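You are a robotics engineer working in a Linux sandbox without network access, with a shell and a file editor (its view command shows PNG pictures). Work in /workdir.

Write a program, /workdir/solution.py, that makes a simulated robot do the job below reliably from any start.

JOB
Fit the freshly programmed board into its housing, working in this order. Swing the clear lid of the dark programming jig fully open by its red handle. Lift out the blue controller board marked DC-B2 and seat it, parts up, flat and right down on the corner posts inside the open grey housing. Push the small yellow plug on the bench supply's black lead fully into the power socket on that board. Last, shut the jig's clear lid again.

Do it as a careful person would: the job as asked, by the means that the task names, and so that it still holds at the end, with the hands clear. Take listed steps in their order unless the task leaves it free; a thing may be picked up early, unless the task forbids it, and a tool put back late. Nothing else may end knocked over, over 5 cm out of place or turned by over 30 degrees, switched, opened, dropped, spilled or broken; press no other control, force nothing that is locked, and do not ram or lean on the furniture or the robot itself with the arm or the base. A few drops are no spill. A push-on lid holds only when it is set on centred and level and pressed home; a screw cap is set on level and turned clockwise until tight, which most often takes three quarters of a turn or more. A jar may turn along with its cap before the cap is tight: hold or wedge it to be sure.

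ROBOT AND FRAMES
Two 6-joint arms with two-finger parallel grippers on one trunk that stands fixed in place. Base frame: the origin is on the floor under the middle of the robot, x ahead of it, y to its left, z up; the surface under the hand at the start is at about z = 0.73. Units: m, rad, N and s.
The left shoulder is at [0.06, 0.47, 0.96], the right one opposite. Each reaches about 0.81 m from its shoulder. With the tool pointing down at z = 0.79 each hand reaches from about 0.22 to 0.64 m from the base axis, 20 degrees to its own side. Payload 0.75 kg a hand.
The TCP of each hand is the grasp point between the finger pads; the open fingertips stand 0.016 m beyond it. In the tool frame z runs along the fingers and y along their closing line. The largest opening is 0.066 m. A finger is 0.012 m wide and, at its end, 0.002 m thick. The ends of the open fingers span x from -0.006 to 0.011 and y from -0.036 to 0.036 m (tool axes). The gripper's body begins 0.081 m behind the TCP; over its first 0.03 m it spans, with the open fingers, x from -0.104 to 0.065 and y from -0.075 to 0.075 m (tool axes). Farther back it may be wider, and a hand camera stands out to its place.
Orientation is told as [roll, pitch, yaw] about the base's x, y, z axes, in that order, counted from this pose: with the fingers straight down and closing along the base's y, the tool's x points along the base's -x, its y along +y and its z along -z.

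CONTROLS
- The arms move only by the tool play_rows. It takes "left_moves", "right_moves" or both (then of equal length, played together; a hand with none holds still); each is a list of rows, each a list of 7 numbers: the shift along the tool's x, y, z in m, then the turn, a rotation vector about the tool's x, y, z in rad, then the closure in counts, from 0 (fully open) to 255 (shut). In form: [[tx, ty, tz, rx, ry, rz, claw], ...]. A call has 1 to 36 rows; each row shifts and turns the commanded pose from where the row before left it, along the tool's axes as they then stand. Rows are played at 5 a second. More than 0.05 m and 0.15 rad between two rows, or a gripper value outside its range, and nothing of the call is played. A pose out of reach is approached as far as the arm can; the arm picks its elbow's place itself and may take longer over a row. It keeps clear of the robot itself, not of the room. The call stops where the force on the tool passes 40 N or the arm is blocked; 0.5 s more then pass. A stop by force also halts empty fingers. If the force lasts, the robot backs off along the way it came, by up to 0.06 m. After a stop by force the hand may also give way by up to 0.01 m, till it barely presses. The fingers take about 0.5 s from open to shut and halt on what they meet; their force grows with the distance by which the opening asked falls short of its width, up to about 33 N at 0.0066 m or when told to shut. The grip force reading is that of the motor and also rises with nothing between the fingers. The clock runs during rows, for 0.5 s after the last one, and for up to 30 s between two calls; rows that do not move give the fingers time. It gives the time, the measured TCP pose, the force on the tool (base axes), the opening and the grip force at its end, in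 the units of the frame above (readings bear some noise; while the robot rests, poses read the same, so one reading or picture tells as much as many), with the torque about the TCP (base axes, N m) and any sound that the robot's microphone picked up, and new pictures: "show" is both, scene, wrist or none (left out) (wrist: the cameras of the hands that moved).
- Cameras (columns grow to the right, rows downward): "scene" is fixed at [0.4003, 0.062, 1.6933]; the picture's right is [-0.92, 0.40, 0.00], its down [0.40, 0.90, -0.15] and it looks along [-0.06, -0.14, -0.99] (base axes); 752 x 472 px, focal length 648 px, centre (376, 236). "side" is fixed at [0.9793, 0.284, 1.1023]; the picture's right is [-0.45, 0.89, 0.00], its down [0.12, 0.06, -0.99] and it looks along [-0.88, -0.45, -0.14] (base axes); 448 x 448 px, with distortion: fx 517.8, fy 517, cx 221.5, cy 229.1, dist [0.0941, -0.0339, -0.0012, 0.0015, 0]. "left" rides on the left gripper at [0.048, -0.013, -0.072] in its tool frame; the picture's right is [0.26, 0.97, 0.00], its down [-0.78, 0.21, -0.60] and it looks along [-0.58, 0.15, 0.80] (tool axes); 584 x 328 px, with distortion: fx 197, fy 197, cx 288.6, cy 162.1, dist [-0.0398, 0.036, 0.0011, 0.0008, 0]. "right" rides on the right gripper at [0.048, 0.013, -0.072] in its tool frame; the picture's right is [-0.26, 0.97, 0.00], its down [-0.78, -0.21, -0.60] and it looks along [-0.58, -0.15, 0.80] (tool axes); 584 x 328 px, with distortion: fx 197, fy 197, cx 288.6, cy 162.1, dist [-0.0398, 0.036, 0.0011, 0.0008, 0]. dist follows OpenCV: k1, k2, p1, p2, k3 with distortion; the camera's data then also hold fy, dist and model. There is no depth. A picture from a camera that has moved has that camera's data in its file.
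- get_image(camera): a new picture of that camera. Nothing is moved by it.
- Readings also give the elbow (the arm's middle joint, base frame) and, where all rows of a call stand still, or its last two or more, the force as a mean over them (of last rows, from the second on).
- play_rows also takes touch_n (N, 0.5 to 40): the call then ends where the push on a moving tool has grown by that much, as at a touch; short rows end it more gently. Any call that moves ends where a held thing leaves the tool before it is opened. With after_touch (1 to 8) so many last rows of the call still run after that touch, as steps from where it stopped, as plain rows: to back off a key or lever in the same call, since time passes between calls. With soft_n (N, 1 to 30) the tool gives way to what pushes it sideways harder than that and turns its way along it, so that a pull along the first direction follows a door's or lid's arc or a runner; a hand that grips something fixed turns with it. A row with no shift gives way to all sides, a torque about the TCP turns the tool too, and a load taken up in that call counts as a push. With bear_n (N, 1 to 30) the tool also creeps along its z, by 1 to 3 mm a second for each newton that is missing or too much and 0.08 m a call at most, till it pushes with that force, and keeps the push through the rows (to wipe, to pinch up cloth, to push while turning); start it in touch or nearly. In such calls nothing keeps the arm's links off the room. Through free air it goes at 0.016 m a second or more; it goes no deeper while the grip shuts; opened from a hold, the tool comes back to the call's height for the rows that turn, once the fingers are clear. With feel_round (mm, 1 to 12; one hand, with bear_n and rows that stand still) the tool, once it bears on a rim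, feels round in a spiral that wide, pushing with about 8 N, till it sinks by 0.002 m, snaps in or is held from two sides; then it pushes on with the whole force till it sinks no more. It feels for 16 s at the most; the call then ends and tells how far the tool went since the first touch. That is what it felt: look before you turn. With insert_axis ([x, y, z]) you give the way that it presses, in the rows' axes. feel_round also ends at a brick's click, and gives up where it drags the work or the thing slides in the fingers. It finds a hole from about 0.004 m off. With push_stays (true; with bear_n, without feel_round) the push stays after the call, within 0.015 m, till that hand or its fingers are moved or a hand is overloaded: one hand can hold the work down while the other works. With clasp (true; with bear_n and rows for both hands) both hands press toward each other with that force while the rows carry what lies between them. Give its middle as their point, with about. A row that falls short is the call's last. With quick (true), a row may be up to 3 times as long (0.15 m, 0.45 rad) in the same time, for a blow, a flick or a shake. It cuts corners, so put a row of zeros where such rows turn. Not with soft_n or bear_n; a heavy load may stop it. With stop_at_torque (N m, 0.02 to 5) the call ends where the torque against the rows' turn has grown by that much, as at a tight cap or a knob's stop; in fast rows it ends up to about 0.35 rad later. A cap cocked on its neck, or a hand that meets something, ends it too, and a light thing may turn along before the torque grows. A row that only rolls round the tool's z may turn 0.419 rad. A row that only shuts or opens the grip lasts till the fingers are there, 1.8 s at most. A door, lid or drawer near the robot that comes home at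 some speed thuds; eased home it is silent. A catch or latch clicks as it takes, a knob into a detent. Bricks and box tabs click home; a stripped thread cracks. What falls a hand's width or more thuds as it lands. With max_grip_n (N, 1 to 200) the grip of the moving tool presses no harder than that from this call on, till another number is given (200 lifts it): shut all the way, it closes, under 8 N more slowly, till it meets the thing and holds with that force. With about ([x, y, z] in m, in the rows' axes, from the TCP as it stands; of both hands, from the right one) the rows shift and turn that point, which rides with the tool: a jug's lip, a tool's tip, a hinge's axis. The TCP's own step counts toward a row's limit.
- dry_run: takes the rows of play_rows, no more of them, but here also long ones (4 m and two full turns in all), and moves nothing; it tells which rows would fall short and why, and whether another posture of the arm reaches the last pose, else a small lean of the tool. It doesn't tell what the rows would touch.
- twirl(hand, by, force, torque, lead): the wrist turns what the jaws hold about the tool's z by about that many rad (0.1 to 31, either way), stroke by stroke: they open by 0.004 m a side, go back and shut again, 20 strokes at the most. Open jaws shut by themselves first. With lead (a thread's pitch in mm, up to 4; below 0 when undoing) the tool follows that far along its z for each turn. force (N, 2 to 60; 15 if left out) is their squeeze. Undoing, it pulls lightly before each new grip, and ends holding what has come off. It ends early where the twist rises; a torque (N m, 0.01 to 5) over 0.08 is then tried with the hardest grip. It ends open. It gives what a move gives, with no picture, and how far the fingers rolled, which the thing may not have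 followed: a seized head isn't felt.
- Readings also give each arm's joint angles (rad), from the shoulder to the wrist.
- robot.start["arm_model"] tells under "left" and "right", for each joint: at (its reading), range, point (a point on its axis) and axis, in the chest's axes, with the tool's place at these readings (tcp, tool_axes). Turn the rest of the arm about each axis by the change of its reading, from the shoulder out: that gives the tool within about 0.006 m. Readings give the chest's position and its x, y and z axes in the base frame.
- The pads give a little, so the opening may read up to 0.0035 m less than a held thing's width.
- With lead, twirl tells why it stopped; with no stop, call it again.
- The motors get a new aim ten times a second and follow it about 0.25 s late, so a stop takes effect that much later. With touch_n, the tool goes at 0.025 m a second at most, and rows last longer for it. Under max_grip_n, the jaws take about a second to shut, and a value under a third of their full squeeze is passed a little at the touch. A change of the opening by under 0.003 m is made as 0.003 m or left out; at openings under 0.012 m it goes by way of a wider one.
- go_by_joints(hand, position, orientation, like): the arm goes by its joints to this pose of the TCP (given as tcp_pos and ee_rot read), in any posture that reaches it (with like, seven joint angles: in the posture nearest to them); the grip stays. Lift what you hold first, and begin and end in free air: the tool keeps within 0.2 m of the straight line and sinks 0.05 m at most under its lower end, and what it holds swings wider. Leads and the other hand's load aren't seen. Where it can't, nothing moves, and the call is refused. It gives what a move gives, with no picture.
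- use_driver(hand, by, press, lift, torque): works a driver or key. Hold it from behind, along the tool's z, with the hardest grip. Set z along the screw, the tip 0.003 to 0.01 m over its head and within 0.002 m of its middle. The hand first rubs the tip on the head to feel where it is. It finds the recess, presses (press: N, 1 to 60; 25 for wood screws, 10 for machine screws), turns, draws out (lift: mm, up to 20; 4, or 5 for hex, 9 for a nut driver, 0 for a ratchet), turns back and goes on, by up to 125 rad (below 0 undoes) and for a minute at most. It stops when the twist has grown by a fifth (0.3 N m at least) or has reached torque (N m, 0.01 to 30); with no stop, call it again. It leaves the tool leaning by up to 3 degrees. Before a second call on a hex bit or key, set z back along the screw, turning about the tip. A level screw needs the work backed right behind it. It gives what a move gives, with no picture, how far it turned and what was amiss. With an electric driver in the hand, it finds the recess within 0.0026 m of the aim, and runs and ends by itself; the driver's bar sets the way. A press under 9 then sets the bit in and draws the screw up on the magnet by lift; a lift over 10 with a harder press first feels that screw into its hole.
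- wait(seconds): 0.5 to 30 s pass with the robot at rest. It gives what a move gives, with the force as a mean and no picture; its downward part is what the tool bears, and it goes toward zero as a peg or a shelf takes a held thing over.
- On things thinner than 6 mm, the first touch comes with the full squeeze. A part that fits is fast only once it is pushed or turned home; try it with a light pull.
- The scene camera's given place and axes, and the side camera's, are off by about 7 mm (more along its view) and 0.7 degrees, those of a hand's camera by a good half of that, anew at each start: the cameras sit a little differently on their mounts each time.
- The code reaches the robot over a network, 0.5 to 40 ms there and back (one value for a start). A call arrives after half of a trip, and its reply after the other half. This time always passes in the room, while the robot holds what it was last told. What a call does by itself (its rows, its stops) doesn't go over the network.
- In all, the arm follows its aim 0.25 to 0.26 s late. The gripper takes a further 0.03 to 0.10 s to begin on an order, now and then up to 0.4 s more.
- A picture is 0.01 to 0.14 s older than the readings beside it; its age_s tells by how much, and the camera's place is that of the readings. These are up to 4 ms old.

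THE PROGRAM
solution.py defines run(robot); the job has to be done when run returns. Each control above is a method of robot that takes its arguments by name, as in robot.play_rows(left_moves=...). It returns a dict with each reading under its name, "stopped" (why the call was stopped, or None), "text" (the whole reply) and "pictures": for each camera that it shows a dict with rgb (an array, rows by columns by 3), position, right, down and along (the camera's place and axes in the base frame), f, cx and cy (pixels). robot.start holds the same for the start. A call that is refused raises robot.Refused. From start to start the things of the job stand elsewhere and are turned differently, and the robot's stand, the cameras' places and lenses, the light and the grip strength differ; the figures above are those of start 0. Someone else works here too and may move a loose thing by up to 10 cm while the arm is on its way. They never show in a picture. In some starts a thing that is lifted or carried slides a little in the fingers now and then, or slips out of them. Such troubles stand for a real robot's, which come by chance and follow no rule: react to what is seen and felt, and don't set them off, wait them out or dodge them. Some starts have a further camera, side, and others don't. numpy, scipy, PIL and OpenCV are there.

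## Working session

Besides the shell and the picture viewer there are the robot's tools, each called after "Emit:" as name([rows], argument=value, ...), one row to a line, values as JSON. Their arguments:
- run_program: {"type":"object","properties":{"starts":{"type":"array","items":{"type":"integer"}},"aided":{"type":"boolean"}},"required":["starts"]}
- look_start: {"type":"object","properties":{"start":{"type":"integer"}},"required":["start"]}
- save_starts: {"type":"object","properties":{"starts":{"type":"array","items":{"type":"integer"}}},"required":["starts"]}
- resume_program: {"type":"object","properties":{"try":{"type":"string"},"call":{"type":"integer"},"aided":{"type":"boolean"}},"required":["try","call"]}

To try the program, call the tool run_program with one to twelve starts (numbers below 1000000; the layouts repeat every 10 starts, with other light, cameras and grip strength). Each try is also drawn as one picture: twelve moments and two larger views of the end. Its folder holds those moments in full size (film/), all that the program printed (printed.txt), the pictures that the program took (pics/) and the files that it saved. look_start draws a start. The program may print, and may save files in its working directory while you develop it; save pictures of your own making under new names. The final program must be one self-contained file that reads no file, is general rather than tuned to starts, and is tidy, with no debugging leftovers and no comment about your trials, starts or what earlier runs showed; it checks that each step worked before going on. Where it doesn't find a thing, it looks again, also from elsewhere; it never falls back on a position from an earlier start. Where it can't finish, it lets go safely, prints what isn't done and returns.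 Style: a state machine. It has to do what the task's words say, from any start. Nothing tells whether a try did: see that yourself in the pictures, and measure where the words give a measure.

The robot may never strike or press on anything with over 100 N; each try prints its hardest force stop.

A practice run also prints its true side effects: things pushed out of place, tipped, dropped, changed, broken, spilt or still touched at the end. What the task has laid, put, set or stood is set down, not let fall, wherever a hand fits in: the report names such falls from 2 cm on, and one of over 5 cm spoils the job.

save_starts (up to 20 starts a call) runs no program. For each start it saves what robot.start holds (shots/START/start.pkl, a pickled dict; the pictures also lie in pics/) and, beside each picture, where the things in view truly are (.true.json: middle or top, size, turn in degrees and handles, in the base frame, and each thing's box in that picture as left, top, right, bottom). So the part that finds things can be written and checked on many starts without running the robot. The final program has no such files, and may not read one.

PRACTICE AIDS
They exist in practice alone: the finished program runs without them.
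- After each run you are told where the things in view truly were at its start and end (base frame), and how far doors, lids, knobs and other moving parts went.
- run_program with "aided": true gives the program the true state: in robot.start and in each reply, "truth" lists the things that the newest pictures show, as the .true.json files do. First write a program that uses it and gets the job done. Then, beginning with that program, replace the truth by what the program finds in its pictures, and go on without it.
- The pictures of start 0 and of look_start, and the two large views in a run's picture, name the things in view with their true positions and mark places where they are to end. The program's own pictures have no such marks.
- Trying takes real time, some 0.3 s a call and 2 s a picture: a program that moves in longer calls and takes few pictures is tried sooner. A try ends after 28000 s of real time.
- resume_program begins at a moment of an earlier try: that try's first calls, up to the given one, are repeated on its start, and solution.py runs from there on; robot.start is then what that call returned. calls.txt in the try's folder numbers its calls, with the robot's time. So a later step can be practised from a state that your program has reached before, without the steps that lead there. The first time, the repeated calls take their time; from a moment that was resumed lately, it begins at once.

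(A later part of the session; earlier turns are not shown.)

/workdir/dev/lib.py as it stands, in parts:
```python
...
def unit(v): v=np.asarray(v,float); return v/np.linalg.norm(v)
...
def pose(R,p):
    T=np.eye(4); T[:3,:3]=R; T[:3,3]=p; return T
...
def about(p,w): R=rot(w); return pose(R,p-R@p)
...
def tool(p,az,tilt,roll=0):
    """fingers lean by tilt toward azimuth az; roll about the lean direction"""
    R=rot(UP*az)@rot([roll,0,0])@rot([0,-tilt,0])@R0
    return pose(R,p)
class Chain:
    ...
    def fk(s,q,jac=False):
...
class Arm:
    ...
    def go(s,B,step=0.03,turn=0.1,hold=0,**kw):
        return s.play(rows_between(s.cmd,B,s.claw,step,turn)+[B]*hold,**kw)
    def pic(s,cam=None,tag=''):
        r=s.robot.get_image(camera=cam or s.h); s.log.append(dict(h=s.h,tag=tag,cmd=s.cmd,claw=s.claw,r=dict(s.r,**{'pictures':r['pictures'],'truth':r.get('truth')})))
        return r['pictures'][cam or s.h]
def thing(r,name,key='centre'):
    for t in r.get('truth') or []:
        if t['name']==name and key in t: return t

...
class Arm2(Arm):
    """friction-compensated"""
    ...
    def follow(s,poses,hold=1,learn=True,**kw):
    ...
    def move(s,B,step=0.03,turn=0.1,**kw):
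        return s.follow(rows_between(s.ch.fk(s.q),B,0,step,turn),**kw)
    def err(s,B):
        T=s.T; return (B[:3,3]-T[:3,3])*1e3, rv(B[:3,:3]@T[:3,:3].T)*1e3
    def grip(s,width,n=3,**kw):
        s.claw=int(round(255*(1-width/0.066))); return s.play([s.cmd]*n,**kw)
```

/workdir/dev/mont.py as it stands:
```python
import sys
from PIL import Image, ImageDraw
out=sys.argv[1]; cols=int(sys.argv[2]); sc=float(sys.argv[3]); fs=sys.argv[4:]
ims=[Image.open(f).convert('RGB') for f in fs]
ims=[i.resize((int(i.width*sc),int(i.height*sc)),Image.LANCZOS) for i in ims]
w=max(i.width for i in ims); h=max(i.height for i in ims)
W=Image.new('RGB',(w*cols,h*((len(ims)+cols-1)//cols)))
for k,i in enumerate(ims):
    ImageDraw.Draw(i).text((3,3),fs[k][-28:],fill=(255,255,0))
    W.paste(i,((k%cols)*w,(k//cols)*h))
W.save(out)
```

View /workdir/view/a.png

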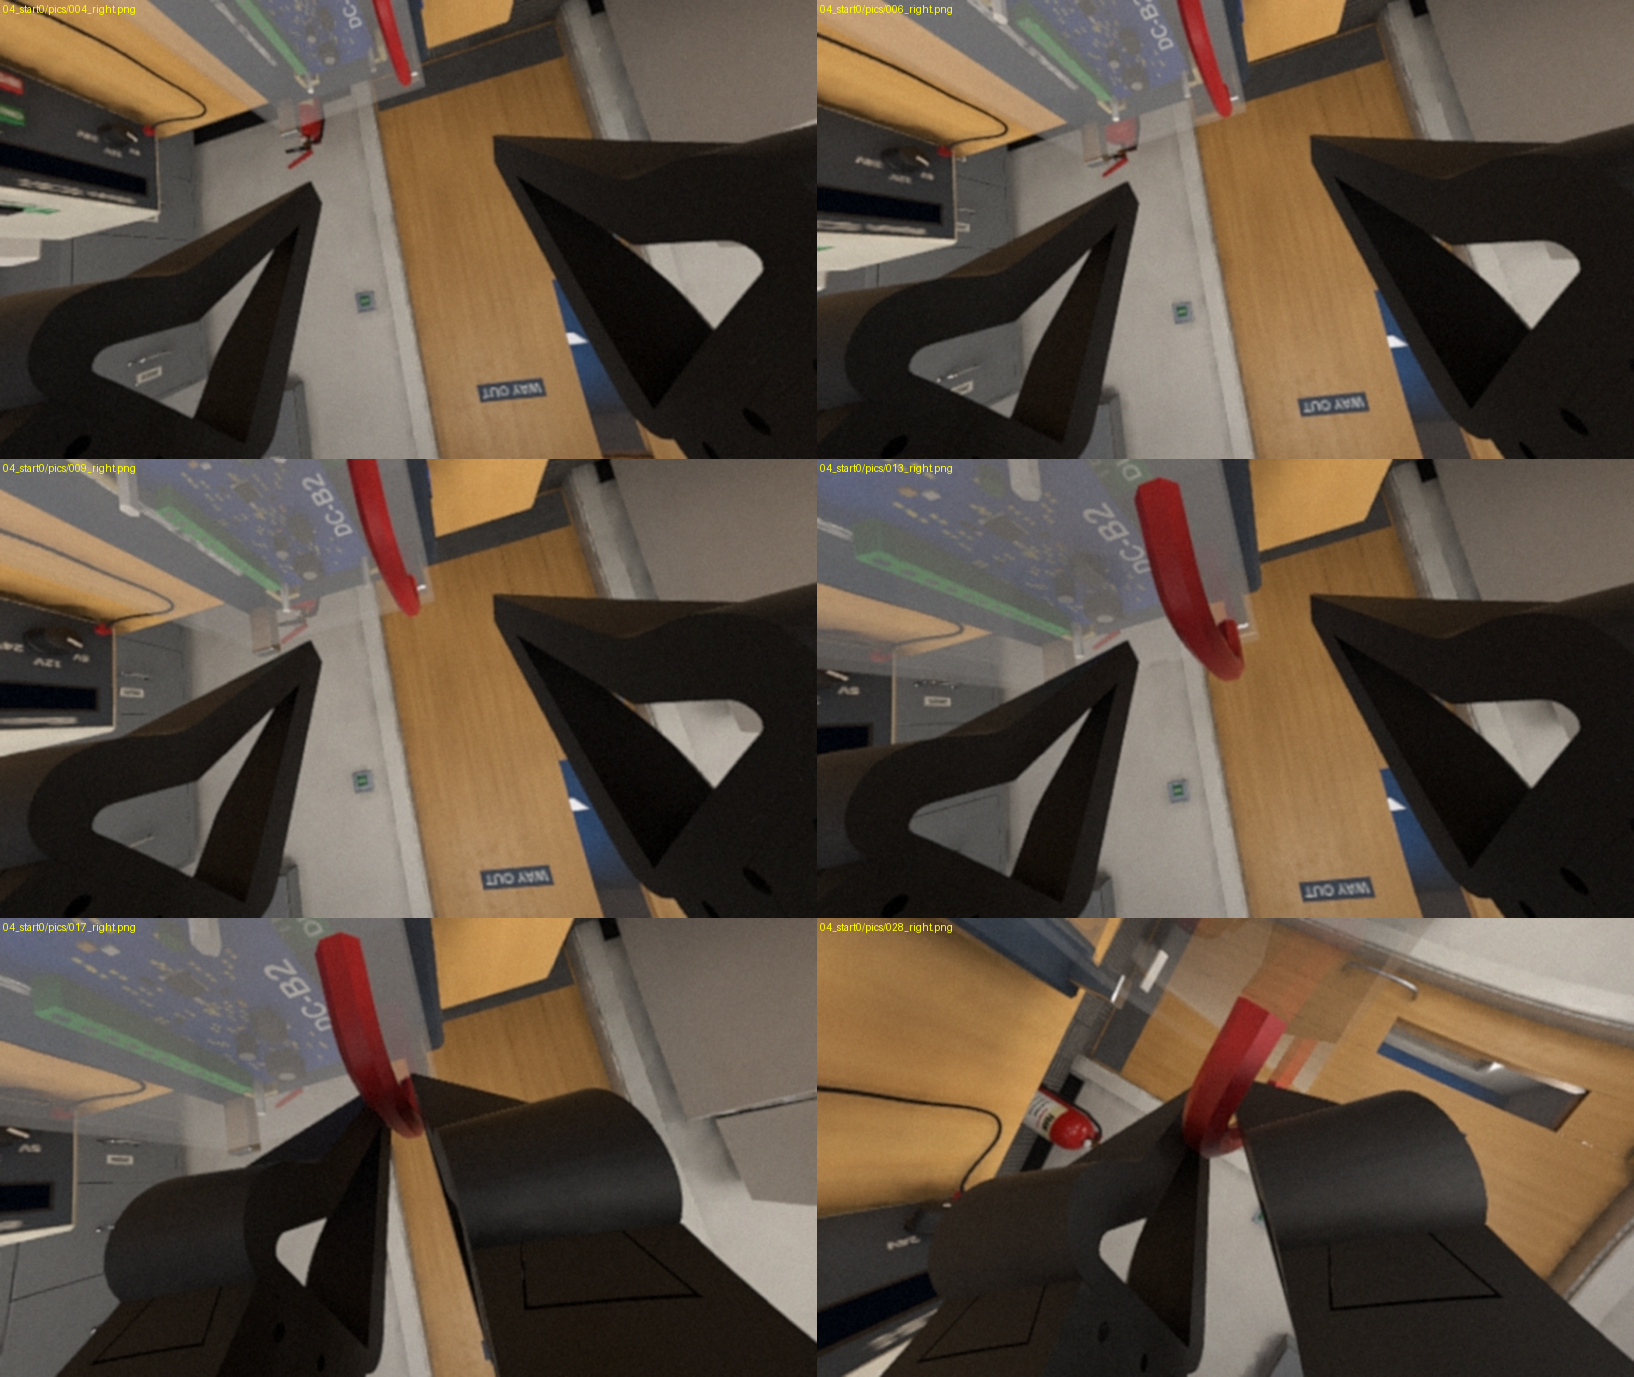

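```bash
cd /workdir; cat >> dev/lib.py <<'E'
K=np.array([50,130,230,10.4,37,10.4])
def force_cmd(A,q,F,M=(0,0,0)):
    T,J,_=A.ch.fk(q,True)
    return A.ch.fk(q+A.bias+J.T@np.r_[F,M]/K)
def extra(r): return [k for k in r if not k.startswith(('left','right','chest','stopped','text','clock','truth','pictures','stops so'))]
E
cat > solution.py <<'E'
import sys; sys.path.insert(0,'/workdir/dev')
from lib import *
D=np.pi/180
def run(robot):
    log=[]
    try:
        L=Arm2(robot,'left',log); R=Arm2(robot,'right',log)
        lid=thing(robot.start,'programming jig lid'); hd=np.array(lid['handles'][0]); piv=np.array(lid['pivot']); v=unit(lid['axis']); u=np.cross(UP,v)
        L.move(tool([0.30,0.35,1.08],-20*D,0))
        G=tool(hd-0.005*v,45*D,45*D,0)
        for back in (0.09,0.025,0.0):
            T=pose(G[:3,:3],G[:3,3]+back*unit(UP-0.6*v))
            R.move(T,step=0.02,tag='app')
            R.move(T,tag='app')
        R.grip(0,show='both')
        q=R.q; p0=R.T[:3,3]
        for f in np.arange(0,30,1.5):
            R.go(force_cmd(R,q,UP*f),hold=2,tag='pull',show='scene' if f%3==0 else 'none')
            l=thing(R.r,'programming jig lid'); b=thing(R.r,'controller board') or {}
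            print(f,(R.T[:3,3]-p0)*1e3,(R.cmd[:3,3]-R.T[:3,3])*1e3,R.r.get('right_mean force'),R.r['right_width'],l['now'],l['pivot'],b.get('centre'),b.get('tilt'),[R.r[k] for k in extra(R.r)])
            if l['now']>3 or R.r['stopped']: break
        R.pic('scene'); print(thing(R.log[-1]['r'],'programming jig lid'))
    finally:
        pickle.dump(dict(start=robot.start,log=log),open('log.pkl','wb'))
E
```

```text
(no output)
```

Emit:
run_program(starts=[0,1], aided=true)

```text
start 0: the program ran to its end; ended at 24 s after 17 calls; force stops 0; side effects: jig lid is still touched; jig lid does not stay where it was left; picture: runs/005_start0/film.png
truly, at the start (base frame, m): programming jig lid middle [0.487, 0.036, 0.843], turned to -0.0 degrees (shut 0.0, open 95.0); controller board middle [0.484, 0.039, 0.823], turned -135.0 degrees; controller housing top [0.375, -0.12, 0.741], turned -135.0 degrees; supply lead plug middle [0.441, -0.17, 0.748], turned -67.0 degrees; programming jig power button middle [0.367, 0.039, 0.758], slid to -0.0 (shut 0.0, open 0.002); firmware dial middle [0.395, 0.078, 0.76], turned to 0.0 degrees (shut 0.0, open 90.0); controller housing middle [0.375, -0.12, 0.746], turned -135.0 degrees; jig test key middle [0.45, 0.121, 0.75], slid to -0.0 (shut 0.0, open 0.002); programming jig middle [0.491, 0.032, 0.788], turned -135.0 degrees; jig program key middle [0.477, 0.148, 0.75], slid to -0.0 (shut 0.0, open 0.002); housing cover middle [0.12, -0.262, 0.734], turned -135.0 degrees; memory chip middle [0.365, -0.314, 0.734], turned -138.0 degrees; memory chip middle [0.333, -0.346, 0.734], turned -135.0 degrees; memory chip middle [0.301, -0.378, 0.734], turned -132.0 degrees; programming jig cord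 middle [0.537, -0.094, 0.746]; programming jig plug middle [0.558, -0.163, 0.751], turned -135.0 degrees
truly, at the end (base frame, m): programming jig lid middle [0.487, 0.039, 0.848], turned to 3.8 degrees (shut 0.0, open 95.0); controller board middle [0.484, 0.042, 0.824], turned -137.0 degrees; controller housing top [0.375, -0.12, 0.741], turned -135.0 degrees; supply lead plug middle [0.441, -0.17, 0.748], turned -67.0 degrees; programming jig middle [0.491, 0.035, 0.788], turned -137.0 degrees; firmware dial middle [0.397, 0.084, 0.76], turned to -0.0 degrees (shut 0.0, open 90.0); jig test key middle [0.452, 0.126, 0.75], slid to -0.0 (shut 0.0, open 0.002); programming jig power button middle [0.367, 0.045, 0.758], slid to -0.0 (shut 0.0, open 0.002); jig program key middle [0.48, 0.152, 0.75], slid to -0.0 (shut 0.0, open 0.002); programming jig cord middle [0.535, -0.093, 0.745]; controller housing middle [0.375, -0.12, 0.746], turned -135.0 degrees; programming jig plug middle [0.558, -0.162, 0.751], turned -135.0 degrees; supply lead middle [0.623, -0.155, 0.739]; supply output button middle [0.724, -0.178, 0.792], slid to -0.0 (shut 0.0, open 0.002); supply voltage dial middle [0.769, -0.121, 0.776], turned to 0.0 degrees (shut 0.0, open 120.0); bench power supply power button middle [0.724, -0.178, 0.758], slid to -0.0 (shut 0.0, open 0.002)
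truly, parts that move: programming jig lid turns from 0 (shut) to 95 (open) degrees: -0 at the start, -0 to 3.8 on the way, 3.8 at the end; programming jig power button slides from 0 (shut) to 2 (open) mm: -0 at the start, -0 to -0 on the way, -0 at the end; firmware dial turns from 0 (shut) to 90 (open) degrees: 0 at the start, 0 to 0 on the way, -0 at the end; jig test key slides from 0 (shut) to 2 (open) mm: -0 at the start, -0 to -0 on the way, -0 at the end; jig program key slides from 0 (shut) to 2 (open) mm: -0 at the start, -0 to -0 on the way, -0 at the end; supply output button slides from 0 (shut) to 2 (open) mm: -0 at the start, -0 to -0 on the way, -0 at the end; bench power supply power button slides from 0 (shut) to 2 (open) mm: -0 at the start, -0 to -0 on the way, -0 at the end; supply voltage dial turns from 0 (shut) to 120 (open) degrees: 0 at the start, 0 to 0 on the way, 0 at the end
0.0 [-0.2 -0.1  0. ] [ 0.9425  1.9828 10.2617] [-2.71, -5.83, -0.69] 0.0074 -0.0 [0.541, -0.018, 0.842] [0.484, 0.039, 0.823] 0 []
1.5 [-0.1 -0.1  0.1] [ 1.8619  3.6749 17.1465] [0.19, 1.27, -3.11] 0.0074 0.0 [0.541, -0.018, 0.842] [0.484, 0.039, 0.823] 0 []
3.0 [ 0.  -0.1  0.2] [ 2.7321  5.3044 24.0643] [2.16, 4.12, -4.24] 0.0074 0.1 [0.541, -0.018, 0.842] [0.484, 0.039, 0.823] 0 []
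4.5 [-0.1 -0.1  0.3] [ 3.7528  6.8709 31.0139] [-6.29, -9.57, -8.54] 0.0074 0.1 [0.541, -0.017, 0.842] [0.484, 0.039, 0.823] 0 []
6.0 [0.3 0.6 0.8] [ 4.2238  7.6739 37.5945] [2.05, 3.25, -9.56] 0.0074 0.2 [0.541, -0.017, 0.842] [0.484, 0.04, 0.824] 0 []
7.5 [0.4 0.8 0.9] [ 4.9448  8.9132 44.6049] [0.89, 2.84, -12.21] 0.0074 0.2 [0.541, -0.017, 0.842] [0.484, 0.04, 0.824] 0 []
9.0 [1.7 2.5 3.1] [ 4.4156  8.5881 49.544 ] [0.98, 1.42, -12.17] 0.0074 1.3 [0.54, -0.016, 0.842] [0.484, 0.041, 0.824] 0 []
10.5 [3.  2.5 8.7] [ 3.8359  9.8985 51.111 ] [-0.19, -0.47, -12.46] 0.0074 3.7 [0.539, -0.016, 0.842] [0.484, 0.042, 0.824] 0 []
{'name': 'programming jig lid', 'centre': [0.487, 0.039, 0.848], 'handles': [[0.447, 0.081, 0.882]], 'moves': 'turns', 'axis': [0.73, 0.69, 0.0], 'pivot': [0.539, -0.016, 0.842], 'now': 3.8, 'shut_open': [0.0, 95.0]}

start 1: the program ran to its end; ended at 24 s after 17 calls; force stops 0; side effects: jig lid is still touched; jig lid does not stay where it was left; picture: runs/005_start1/film.png
truly, at the start (base frame, m): programming jig lid middle [0.522, 0.072, 0.843], turned to -0.0 degrees (shut 0.0, open 95.0); controller board middle [0.52, 0.074, 0.823], turned -135.0 degrees; controller housing top [0.41, -0.085, 0.741], turned -135.0 degrees; supply lead plug middle [0.443, -0.199, 0.748], turned 125.0 degrees; programming jig power button middle [0.403, 0.074, 0.758], slid to -0.0 (shut 0.0, open 0.002); firmware dial middle [0.431, 0.114, 0.76], turned to 0.0 degrees (shut 0.0, open 90.0); jig test key middle [0.485, 0.157, 0.75], slid to -0.0 (shut 0.0, open 0.002); controller housing middle [0.41, -0.085, 0.746], turned -135.0 degrees; programming jig middle [0.527, 0.067, 0.788], turned -135.0 degrees; housing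 cover middle [0.156, -0.226, 0.734], turned -135.0 degrees; memory chip middle [0.4, -0.279, 0.734], turned -138.0 degrees; memory chip middle [0.368, -0.31, 0.734], turned -135.0 degrees
truly, at the end (base frame, m): programming jig lid middle [0.522, 0.077, 0.851], turned to 5.9 degrees (shut 0.0, open 95.0); controller board middle [0.52, 0.08, 0.824], turned -138.0 degrees; controller housing top [0.41, -0.085, 0.741], turned -135.0 degrees; supply lead plug middle [0.443, -0.199, 0.748], turned 125.0 degrees; programming jig middle [0.526, 0.072, 0.788], turned -138.0 degrees; firmware dial middle [0.433, 0.124, 0.76], turned to 0.0 degrees (shut 0.0, open 90.0); jig test key middle [0.49, 0.164, 0.75], slid to -0.0 (shut 0.0, open 0.002); programming jig power button middle [0.403, 0.086, 0.758], slid to -0.0 (shut 0.0, open 0.002); programming jig cord middle [0.568, -0.057, 0.745]; controller housing middle [0.41, -0.085, 0.746], turned -135.0 degrees; programming jig plug middle [0.593, -0.127, 0.751], turned -133.0 degrees; supply lead middle [0.631, -0.123, 0.737]; supply output button middle [0.759, -0.143, 0.792], slid to -0.0 (shut 0.0, open 0.002); supply voltage dial middle [0.804, -0.086, 0.776], turned to 0.0 degrees (shut 0.0, open 120.0); bench power supply power button middle [0.759, -0.143, 0.758], slid to -0.0 (shut 0.0, open 0.002); memory chip middle [0.4, -0.279, 0.734], turned -138.0 degrees
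truly, parts that move: programming jig lid turns from 0 (shut) to 95 (open) degrees: -0 at the start, -0 to 5.9 on the way, 5.9 at the end; programming jig power button slides from 0 (shut) to 2 (open) mm: -0 at the start, -0 to -0 on the way, -0 at the end; firmware dial turns from 0 (shut) to 90 (open) degrees: 0 at the start, 0 to 0 on the way, 0 at the end; jig test key slides from 0 (shut) to 2 (open) mm: -0 at the start, -0 to -0 on the way, -0 at the end; supply output button slides from 0 (shut) to 2 (open) mm: -0 at the start, -0 to -0 on the way, -0 at the end; bench power supply power button slides from 0 (shut) to 2 (open) mm: -0 at the start, -0 to -0 on the way, -0 at the end; supply voltage dial turns from 0 (shut) to 120 (open) degrees: 0 at the start, 0 to 0 on the way, 0 at the end; jig program key slides from 0 (shut) to 2 (open) mm: -0 at the start, -0 to -0 on the way, -0 at the end
0.0 [-0.1  0.   0. ] [ 2.2045  1.1588 13.1471] [-9.07, -13.85, -3.19] 0.01 0.0 [0.576, 0.018, 0.842] [0.52, 0.074, 0.823] 0 []
1.5 [-0.1  0.   0.1] [ 3.4231  2.5935 21.069 ] [-6.25, -9.55, -5.24] 0.01 0.1 [0.576, 0.018, 0.842] [0.52, 0.074, 0.823] 0 []
3.0 [0.  0.2 0.2] [ 4.4812  3.753  29.0263] [-11.99, -19.67, -8.92] 0.01 0.1 [0.576, 0.018, 0.842] [0.52, 0.074, 0.823] 0 []
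4.5 [-0.1  0.3  0.2] [ 5.6783  4.9368 37.1175] [-8.33, -12.1, -9.46] 0.0097 0.1 [0.576, 0.018, 0.842] [0.52, 0.074, 0.824] 0 []
6.0 [0.3 0.5 0.5] [ 6.3141  5.9444 44.9416] [-2.9, -3.44, -11.12] 0.0097 0.2 [0.576, 0.018, 0.842] [0.52, 0.075, 0.824] 0 []
7.5 [0.6 0.7 0.6] [ 6.9882  6.8753 52.997 ] [-7.75, -11.38, -14.04] 0.0097 0.2 [0.576, 0.018, 0.842] [0.52, 0.075, 0.824] 0 []
9.0 [2.4 1.3 2.5] [ 6.1004  7.3291 59.2825] [-4.27, -6.36, -15.97] 0.0097 0.2 [0.576, 0.018, 0.842] [0.521, 0.075, 0.825] 1 []
10.5 [ 4.9  5.  13.1] [ 4.4503  4.6054 56.8968] [-2.51, -3.3, -13.09] 0.0097 5.9 [0.573, 0.02, 0.842] [0.52, 0.08, 0.824] 0 []
{'name': 'programming jig lid', 'centre': [0.522, 0.077, 0.851], 'handles': [[0.485, 0.119, 0.887]], 'moves': 'turns', 'axis': [0.74, 0.67, 0.0], 'pivot': [0.573, 0.02, 0.842], 'now': 5.9, 'shut_open': [0.0, 95.0]}
```

```bash
cd /workdir
cat >> dev/lib.py <<'E'
D=np.pi/180
def open_lid_truth(robot,L,R):
    lid=thing(robot.start,'programming jig lid'); hd=np.array(lid['handles'][0]); piv=np.array(lid['pivot']); v=unit(lid['axis']); u=np.cross(UP,v)
    L.move(tool([0.30,0.35,1.08],-20*D,0))
    G=tool(hd-0.005*v,45*D,45*D,0)
    for back in (0.09,0.025,0.0):
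        T=pose(G[:3,:3],G[:3,3]+back*unit(UP-0.6*v))
        R.move(T,step=0.02,tag='app'); R.move(T,tag='app')
    R.grip(0)
    q=R.q; G=R.T; p0=G[:3,3]
    for f in np.arange(4,30,1.5):
        R.go(force_cmd(R,q,UP*f),hold=2,tag='pull')
        if R.T[2,3]-p0[2]>0.008: break
    def at(a):
        p=(about(piv,v*a*D)@G)[:3,3]
        return tool(p,45*D,45*D+a*D*0.08,a*D*0.5)
    prev=6
    for a in (20,50,80,96):
        R.follow([at(x) for x in np.linspace(prev,a,int((a-prev)/3)+2)[1:]],learn=False,tag='lid'); prev=a
        l=thing(R.r,'programming jig lid'); print(a,l['now'],l['pivot'],R.err(at(a))[0],R.r['right_wrist_force'],R.r['right_width'],[R.r[k] for k in extra(R.r)])
    R.grip(0.025)
    T=R.T; R.move(pose(T[:3,:3],T[:3,3]-0.08*T[:3,2]),step=0.015)
    R.move(tool([0.33,-0.36,1.05],30*D,0),show='scene')
E
cat > solution.py <<'E'
import sys; sys.path.insert(0,'/workdir/dev')
from lib import *
def run(robot):
    log=[]
    try:
        L=Arm2(robot,'left',log); R=Arm2(robot,'right',log)
        open_lid_truth(robot,L,R)
        b=thing(R.r,'controller board'); print(b); c=np.array(b['centre']); a=(b['yaw']+180)*D; v=np.array([np.cos(a),np.sin(a),0]); u=np.cross(UP,v)
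        def look(A,p,az,tilt,roll=0,tag='look'):
            T=tool(p,az*D,tilt*D,roll*D); A.move(T,tag='mv'); A.move(T,tag=tag,show='wrist'); print(tag,A.err(T),A.r['stopped'])
        for du,dv,dz,az,tilt in ((0.05,0,0.14,-45,0),(0.035,0,0.075,-45,0),(0.035,-0.02,0.045,-45,0),(0.035,0.02,0.045,-45,0),(0.0,-0.02,0.09,-45,25),(0,-0.022,0.06,-45,35),(0,-0.022,0.035,-45,35),(0.01,0.02,0.035,-45,35),(0.03,0.06,0.05,-75,20),(0.06,0.09,0.1,-80,10),(0.12,0.08,0.03,-60,20),(0.12,0.0,0.13,-45,10)):
            look(L,c+du*u+dv*v+dz*UP,az,tilt,tag='board')
        L.move(tool([0.30,0.35,1.08],-20*D,0))
        h=np.array(thing(robot.start,'controller housing')['centre']); v=unit([1,1,0]); u=np.cross(UP,v)
        for du,dv,dz,az,tilt in ((0,0.02,0.2,45,0),(0,0.02,0.11,45,0),(0,0.0,0.06,45,0),(0,-0.03,0.05,45,0),(0,0.03,0.11,45,-20),(0,0.0,0.07,45,-20),(0,-0.02,0.08,90,0),(0,-0.01,0.08,10,0),(0,0.1,0.2,45,10)):
            look(R,h+du*u+dv*v+dz*UP,az,tilt,tag='housing')
        look(R,c+0.03*u-0.03*v+0.08*UP,45,20,-15,tag='board')
        look(R,h+0.2*UP,45,0,tag='housing')
        p=np.array(thing(robot.start,'supply lead plug')['centre'])
        for dv,dz,az,tilt in ((0,0.16,30,0),(0,0.09,30,0),(-0.02,0.06,30,15),(-0.035,0.03,30,20),(-0.04,0.005,30,20)):
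            look(R,p+dv*np.array([0.866,0.5,0])+dz*UP,az,tilt,tag='plug')
        R.pic('side')
    finally:
        pickle.dump(dict(start=robot.start,log=log),open('log.pkl','wb'))
E
```

```text
(no output)
```

Emit:
run_program(starts=[3], aided=true)

```text
start 3: the program ran to its end; ended at 124 s after 79 calls; force stops 0; side effects: none; picture: runs/006_start3/film.png
truly, at the start (base frame, m): programming jig lid middle [0.452, 0.001, 0.843], turned to -0.0 degrees (shut 0.0, open 95.0); controller board middle [0.449, 0.004, 0.823], turned -135.0 degrees; controller housing top [0.339, -0.156, 0.741], turned -135.0 degrees; supply lead plug middle [0.44, -0.271, 0.748], turned -122.0 degrees; firmware dial middle [0.36, 0.043, 0.76], turned to 0.0 degrees (shut 0.0, open 90.0); programming jig power button middle [0.332, 0.003, 0.758], slid to -0.0 (shut 0.0, open 0.002); jig test key middle [0.415, 0.086, 0.75], slid to -0.0 (shut 0.0, open 0.002); programming jig middle [0.456, -0.004, 0.788], turned -135.0 degrees; jig program key middle [0.442, 0.113, 0.75], slid to -0.0 (shut 0.0, open 0.002); controller housing middle [0.339, -0.156, 0.746], turned -135.0 degrees; memory chip middle [0.33, -0.349, 0.734], turned -138.0 degrees; memory chip middle [0.298, -0.381, 0.734], turned -135.0 degrees
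truly, at the end (base frame, m): programming jig lid middle [0.524, -0.049, 0.918], turned to 92.4 degrees (shut 0.0, open 95.0); controller board middle [0.461, 0.006, 0.824], turned -130.0 degrees; controller housing top [0.339, -0.156, 0.741], turned -135.0 degrees; supply lead plug middle [0.44, -0.271, 0.748], turned -122.0 degrees; memory chip middle [0.33, -0.349, 0.734], turned -138.0 degrees; terminal screwdriver middle [0.373, -0.416, 0.738], turned -140.0 degrees; memory chip middle [0.298, -0.381, 0.734], turned -135.0 degrees; controller housing middle [0.339, -0.156, 0.746], turned -135.0 degrees; programming jig plug middle [0.523, -0.195, 0.751], turned -151.0 degrees; memory chip middle [0.266, -0.413, 0.734], turned -132.0 degrees; chip write key middle [0.438, -0.489, 0.762], slid to -0.0 (shut 0.0, open 0.002); programming jig cord middle [0.518, -0.121, 0.745]; supply lead middle [0.59, -0.198, 0.738]; chip programmer middle [0.46, -0.551, 0.75], turned -135.0 degrees; programming jig power button middle [0.344, -0.004, 0.758], slid to -0.0 (shut 0.0, open 0.002); bench power supply power button middle [0.688, -0.213, 0.758], slid to -0.0 (shut 0.0, open 0.002)
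truly, parts that move: programming jig lid turns from 0 (shut) to 95 (open) degrees: -0 at the start, -0 to 93.6 on the way, 92.4 at the end; firmware dial turns from 0 (shut) to 90 (open) degrees: 0 at the start, 0 to 0 on the way, 0 at the end; programming jig power button slides from 0 (shut) to 2 (open) mm: -0 at the start, -0 to -0 on the way, -0 at the end; jig test key slides from 0 (shut) to 2 (open) mm: -0 at the start, -0 to -0 on the way, -0 at the end; jig program key slides from 0 (shut) to 2 (open) mm: -0 at the start, -0 to -0 on the way, -0 at the end; supply output button slides from 0 (shut) to 2 (open) mm: -0 at the start, -0 to -0 on the way, -0 at the end; bench power supply power button slides from 0 (shut) to 2 (open) mm: -0 at the start, -0 to -0 on the way, -0 at the end; supply voltage dial turns from 0 (shut) to 120 (open) degrees: 0 at the start, 0 to 0 on the way, 0 at the end
.842] [ 2.5814 -2.4814 -4.4784] [-22.1, -12.3, 6.1] 0.0081 []
{'name': 'controller board', 'centre': [0.448, 0.007, 0.824], 'size': [0.1, 0.07, 0.013], 'yaw': -137.0, 'tilt': 0, 'foot_top_z': [0.818, 0.831]}
board (array([0.8001, 1.5677, 4.5   ]), array([-5.6529, -5.6608, -1.3982])) None
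board (array([ 1.5301, -1.4026,  3.3   ]), array([ -3.5665, -13.4268,   4.5598])) None
board (array([-0.097 ,  0.1574,  0.7   ]), array([-1.4132, -1.4152, -1.3982])) None
board (array([0.0571, 0.3373, 1.    ]), array([ 1.4139,  1.4145, -0.3982])) None
board (array([ 0.5729,  0.86  , -1.2   ]), array([10.4177, -2.3487, -4.1462])) None
board (array([ 0.1102, -1.004 , -0.6   ]), array([-4.345 ,  0.2967, -0.6878])) None
board (array([-0.4898, -1.104 ,  0.2   ]), array([-1.064 ,  1.2529, -2.5454])) None
board (array([ 0.7071,  0.2535, -0.2   ]), array([ 1.9606, -0.3542, -0.2501])) None
board (array([ 0.5213, -1.0395,  0.9   ]), array([-1.016 , -4.1683, -1.6327])) None
board (array([-1.4981,  0.1611,  0.8   ]), array([0.7644, 4.133 , 1.0391])) None
board (array([ 0.2685, -0.8777,  0.3   ]), array([ 2.6144, -0.6597,  0.4883])) None
board (array([-0.3398, -0.5376,  1.2   ]), array([-5.9561,  3.796 ,  0.3916])) None
housing (array([ 0.0421, -1.8579, -1.6   ]), array([-6.3703,  3.5241, -3.6088])) None
housing (array([ 0.4421, -1.6579, -1.4   ]), array([-9.1864, -2.1471, -5.6218])) None
housing (array([-2. , -1. , -3.4]), array([-4.2494,  8.4819, -1.5883])) None
housing (array([1.6868, 2.0868, 3.5   ]), array([10.6307, -6.3236, -7.6197])) None
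housing (array([-0.3868,  0.4132,  0.6   ]), array([ 2.0764, -2.0731, -1.6018])) None
housing (array([ 0.9, -3.6, -1.8]), array([-12.1613,  11.973 , -15.6015])) None
housing (array([-1.1421,  1.3579,  0.1   ]), array([-2.0068, -1.9932,  6.7943])) None
housing (array([-0.5711,  0.8289, -1.3   ]), array([-6.8946, -1.2103,  1.5329])) None
housing (array([-1.9893, -1.8893, -1.4   ]), array([-5.9594,  3.1911,  3.0445])) None
board (array([-0.6264, -0.4   , -0.7   ]), array([ 2.5602,  6.7273, -0.2814])) None
housing (array([0.6, 1.8, 2.5]), array([ 8.4921, -8.4785, -1.6018])) None
plug (array([ 0.3,  0.8, -4.1]), array([-4.486 ,  7.8023,  3.5988])) None
plug (array([ 0.7, -0.5, -1.2]), array([-2.603 , -1.4914,  6.5988])) None
plug (array([1.08, 0.4 , 2.5 ]), array([ 0.8984, -1.559 ,  1.5988])) None
plug (array([-1.41, -1.1 , -4.1 ]), array([-8.7287,  7.5788, -4.7898])) None
plug (array([ 0.36,  0.7 , -0.8 ]), array([-3.0739, -4.1123, 15.8935])) None
```

```bash
cd /workdir; head -5 runs/006_start3/printed.txt; python3 -c "
import pickle
d=pickle.load(open('runs/006_start3/log.pkl','rb'))
last=None
for i,e in enumerate(d['log']):
    t={x['name']:x for x in e['r'].get('truth') or []}
    b=t.get('controller board')
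    if b and (b['centre'],b['yaw'])!=last: last=(b['centre'],b['yaw']); print(i,e['h'],e['tag'],last)
"; P=runs/006_start3/pics; python3 dev/mont.py view/a.png 3 1 $(ls $P/*_left.png | tail -12)
```

```text
20 20.5 [0.503, -0.051, 0.842] [-2.374  -3.426  -1.8204] [16.2, 25.5, -5.9] 0.007 []
50 48.5 [0.503, -0.051, 0.842] [ 0.4278 -3.4278  0.1632] [17.1, 21.7, -7.8] 0.007 []
80 75.9 [0.503, -0.051, 0.842] [ 5.4933 -6.5933 -2.0494] [-19.9, -7.1, 2.7] 0.0076 []
96 93.6 [0.503, -0.051, 0.842] [ 2.5814 -2.4814 -4.4784] [-22.1, -12.3, 6.1] 0.0081 []
{'name': 'controller board', 'centre': [0.448, 0.007, 0.824], 'size': [0.1, 0.07, 0.013], 'yaw': -137.0, 'tilt': 0, 'foot_top_z': [0.818, 0.831]}
0 left  ([0.449, 0.004, 0.823], -135.0)
10 right pull ([0.449, 0.004, 0.824], -135.0)
12 right pull ([0.449, 0.006, 0.824], -136.0)
13 right pull ([0.449, 0.007, 0.824], -137.0)
14 right lid ([0.448, 0.007, 0.824], -137.0)
15 right lid ([0.448, 0.007, 0.825], -137.0)
16 right lid ([0.448, 0.007, 0.824], -137.0)
62 right mv ([0.461, 0.006, 0.824], -130.0)
```

View /workdir/view/a.png

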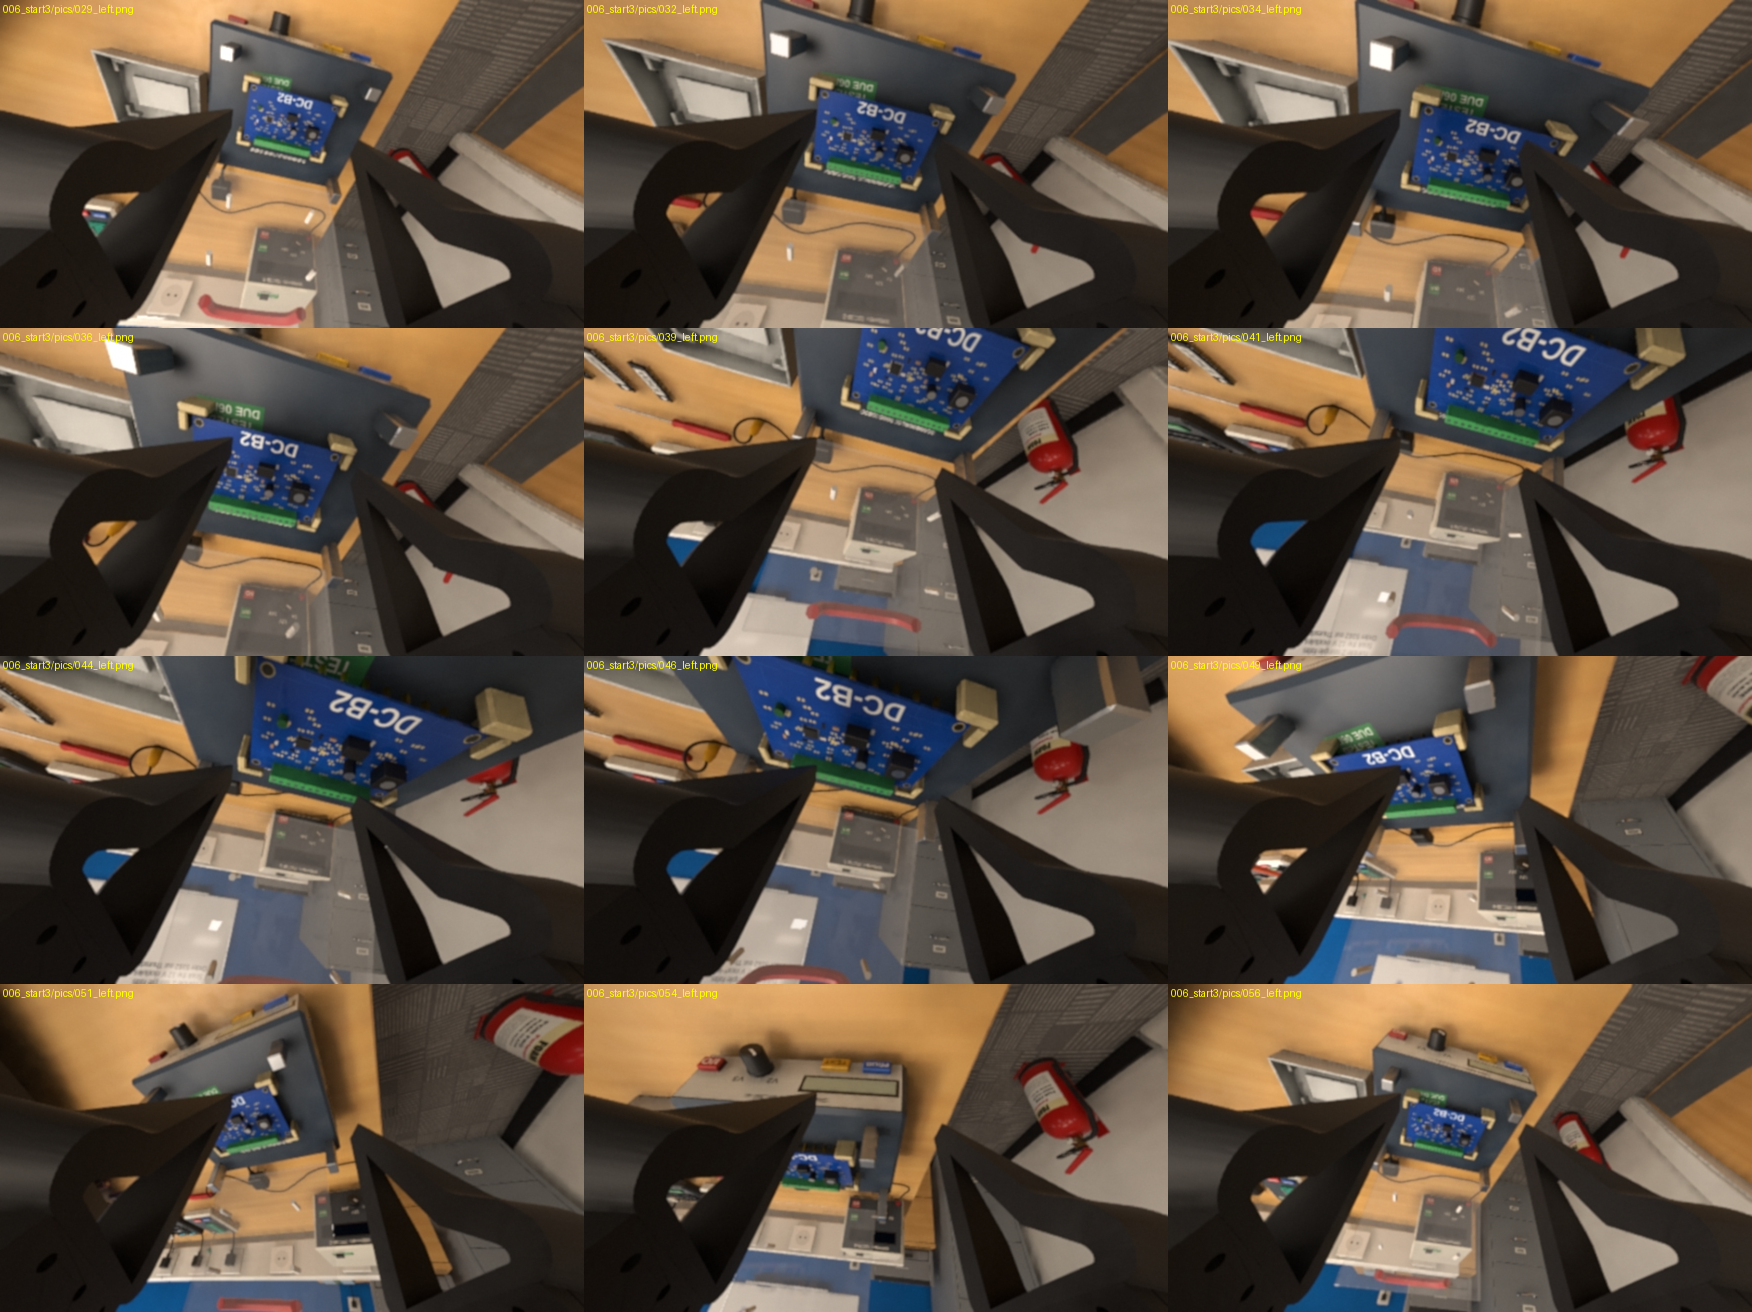

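```bash
cd /workdir; P=runs/006_start3/pics; ls $P/*_right.png | tr '\n' ' '; python3 -c "
from PIL import Image
P='runs/006_start3/pics/'
W=Image.new('RGB',(1600,1200))
for k,(f,b) in enumerate((('034_left',(225,80,425,230)),('041_left',(245,0,445,150)),('044_left',(250,10,450,160)),('046_left',(170,10,370,160)))):
    W.paste(Image.open(P+f+'.png').crop(b).resize((800,600),Image.BICUBIC).point(lambda x:255*(x/255)**0.7),((k%2)*800,(k//2)*600))
W.save('view/a.png')
"; python3 dev/mont.py view/b.png 3 1 $(ls $P/*_right.png | tail -16 | grep -v xx | sed -n '1,10p;12,16p')
```

```text
runs/006_start3/pics/000_right.png runs/006_start3/pics/060_right.png runs/006_start3/pics/063_right.png runs/006_start3/pics/065_right.png runs/006_start3/pics/067_right.png runs/006_start3/pics/070_right.png runs/006_start3/pics/072_right.png runs/006_start3/pics/075_right.png runs/006_start3/pics/078_right.png runs/006_start3/pics/080_right.png runs/006_start3/pics/083_right.png runs/006_start3/pics/085_right.png runs/006_start3/pics/088_right.png runs/006_start3/pics/090_right.png runs/006_start3/pics/092_right.png runs/006_start3/pics/095_right.png runs/006_start3/pics/097_right.png 
```

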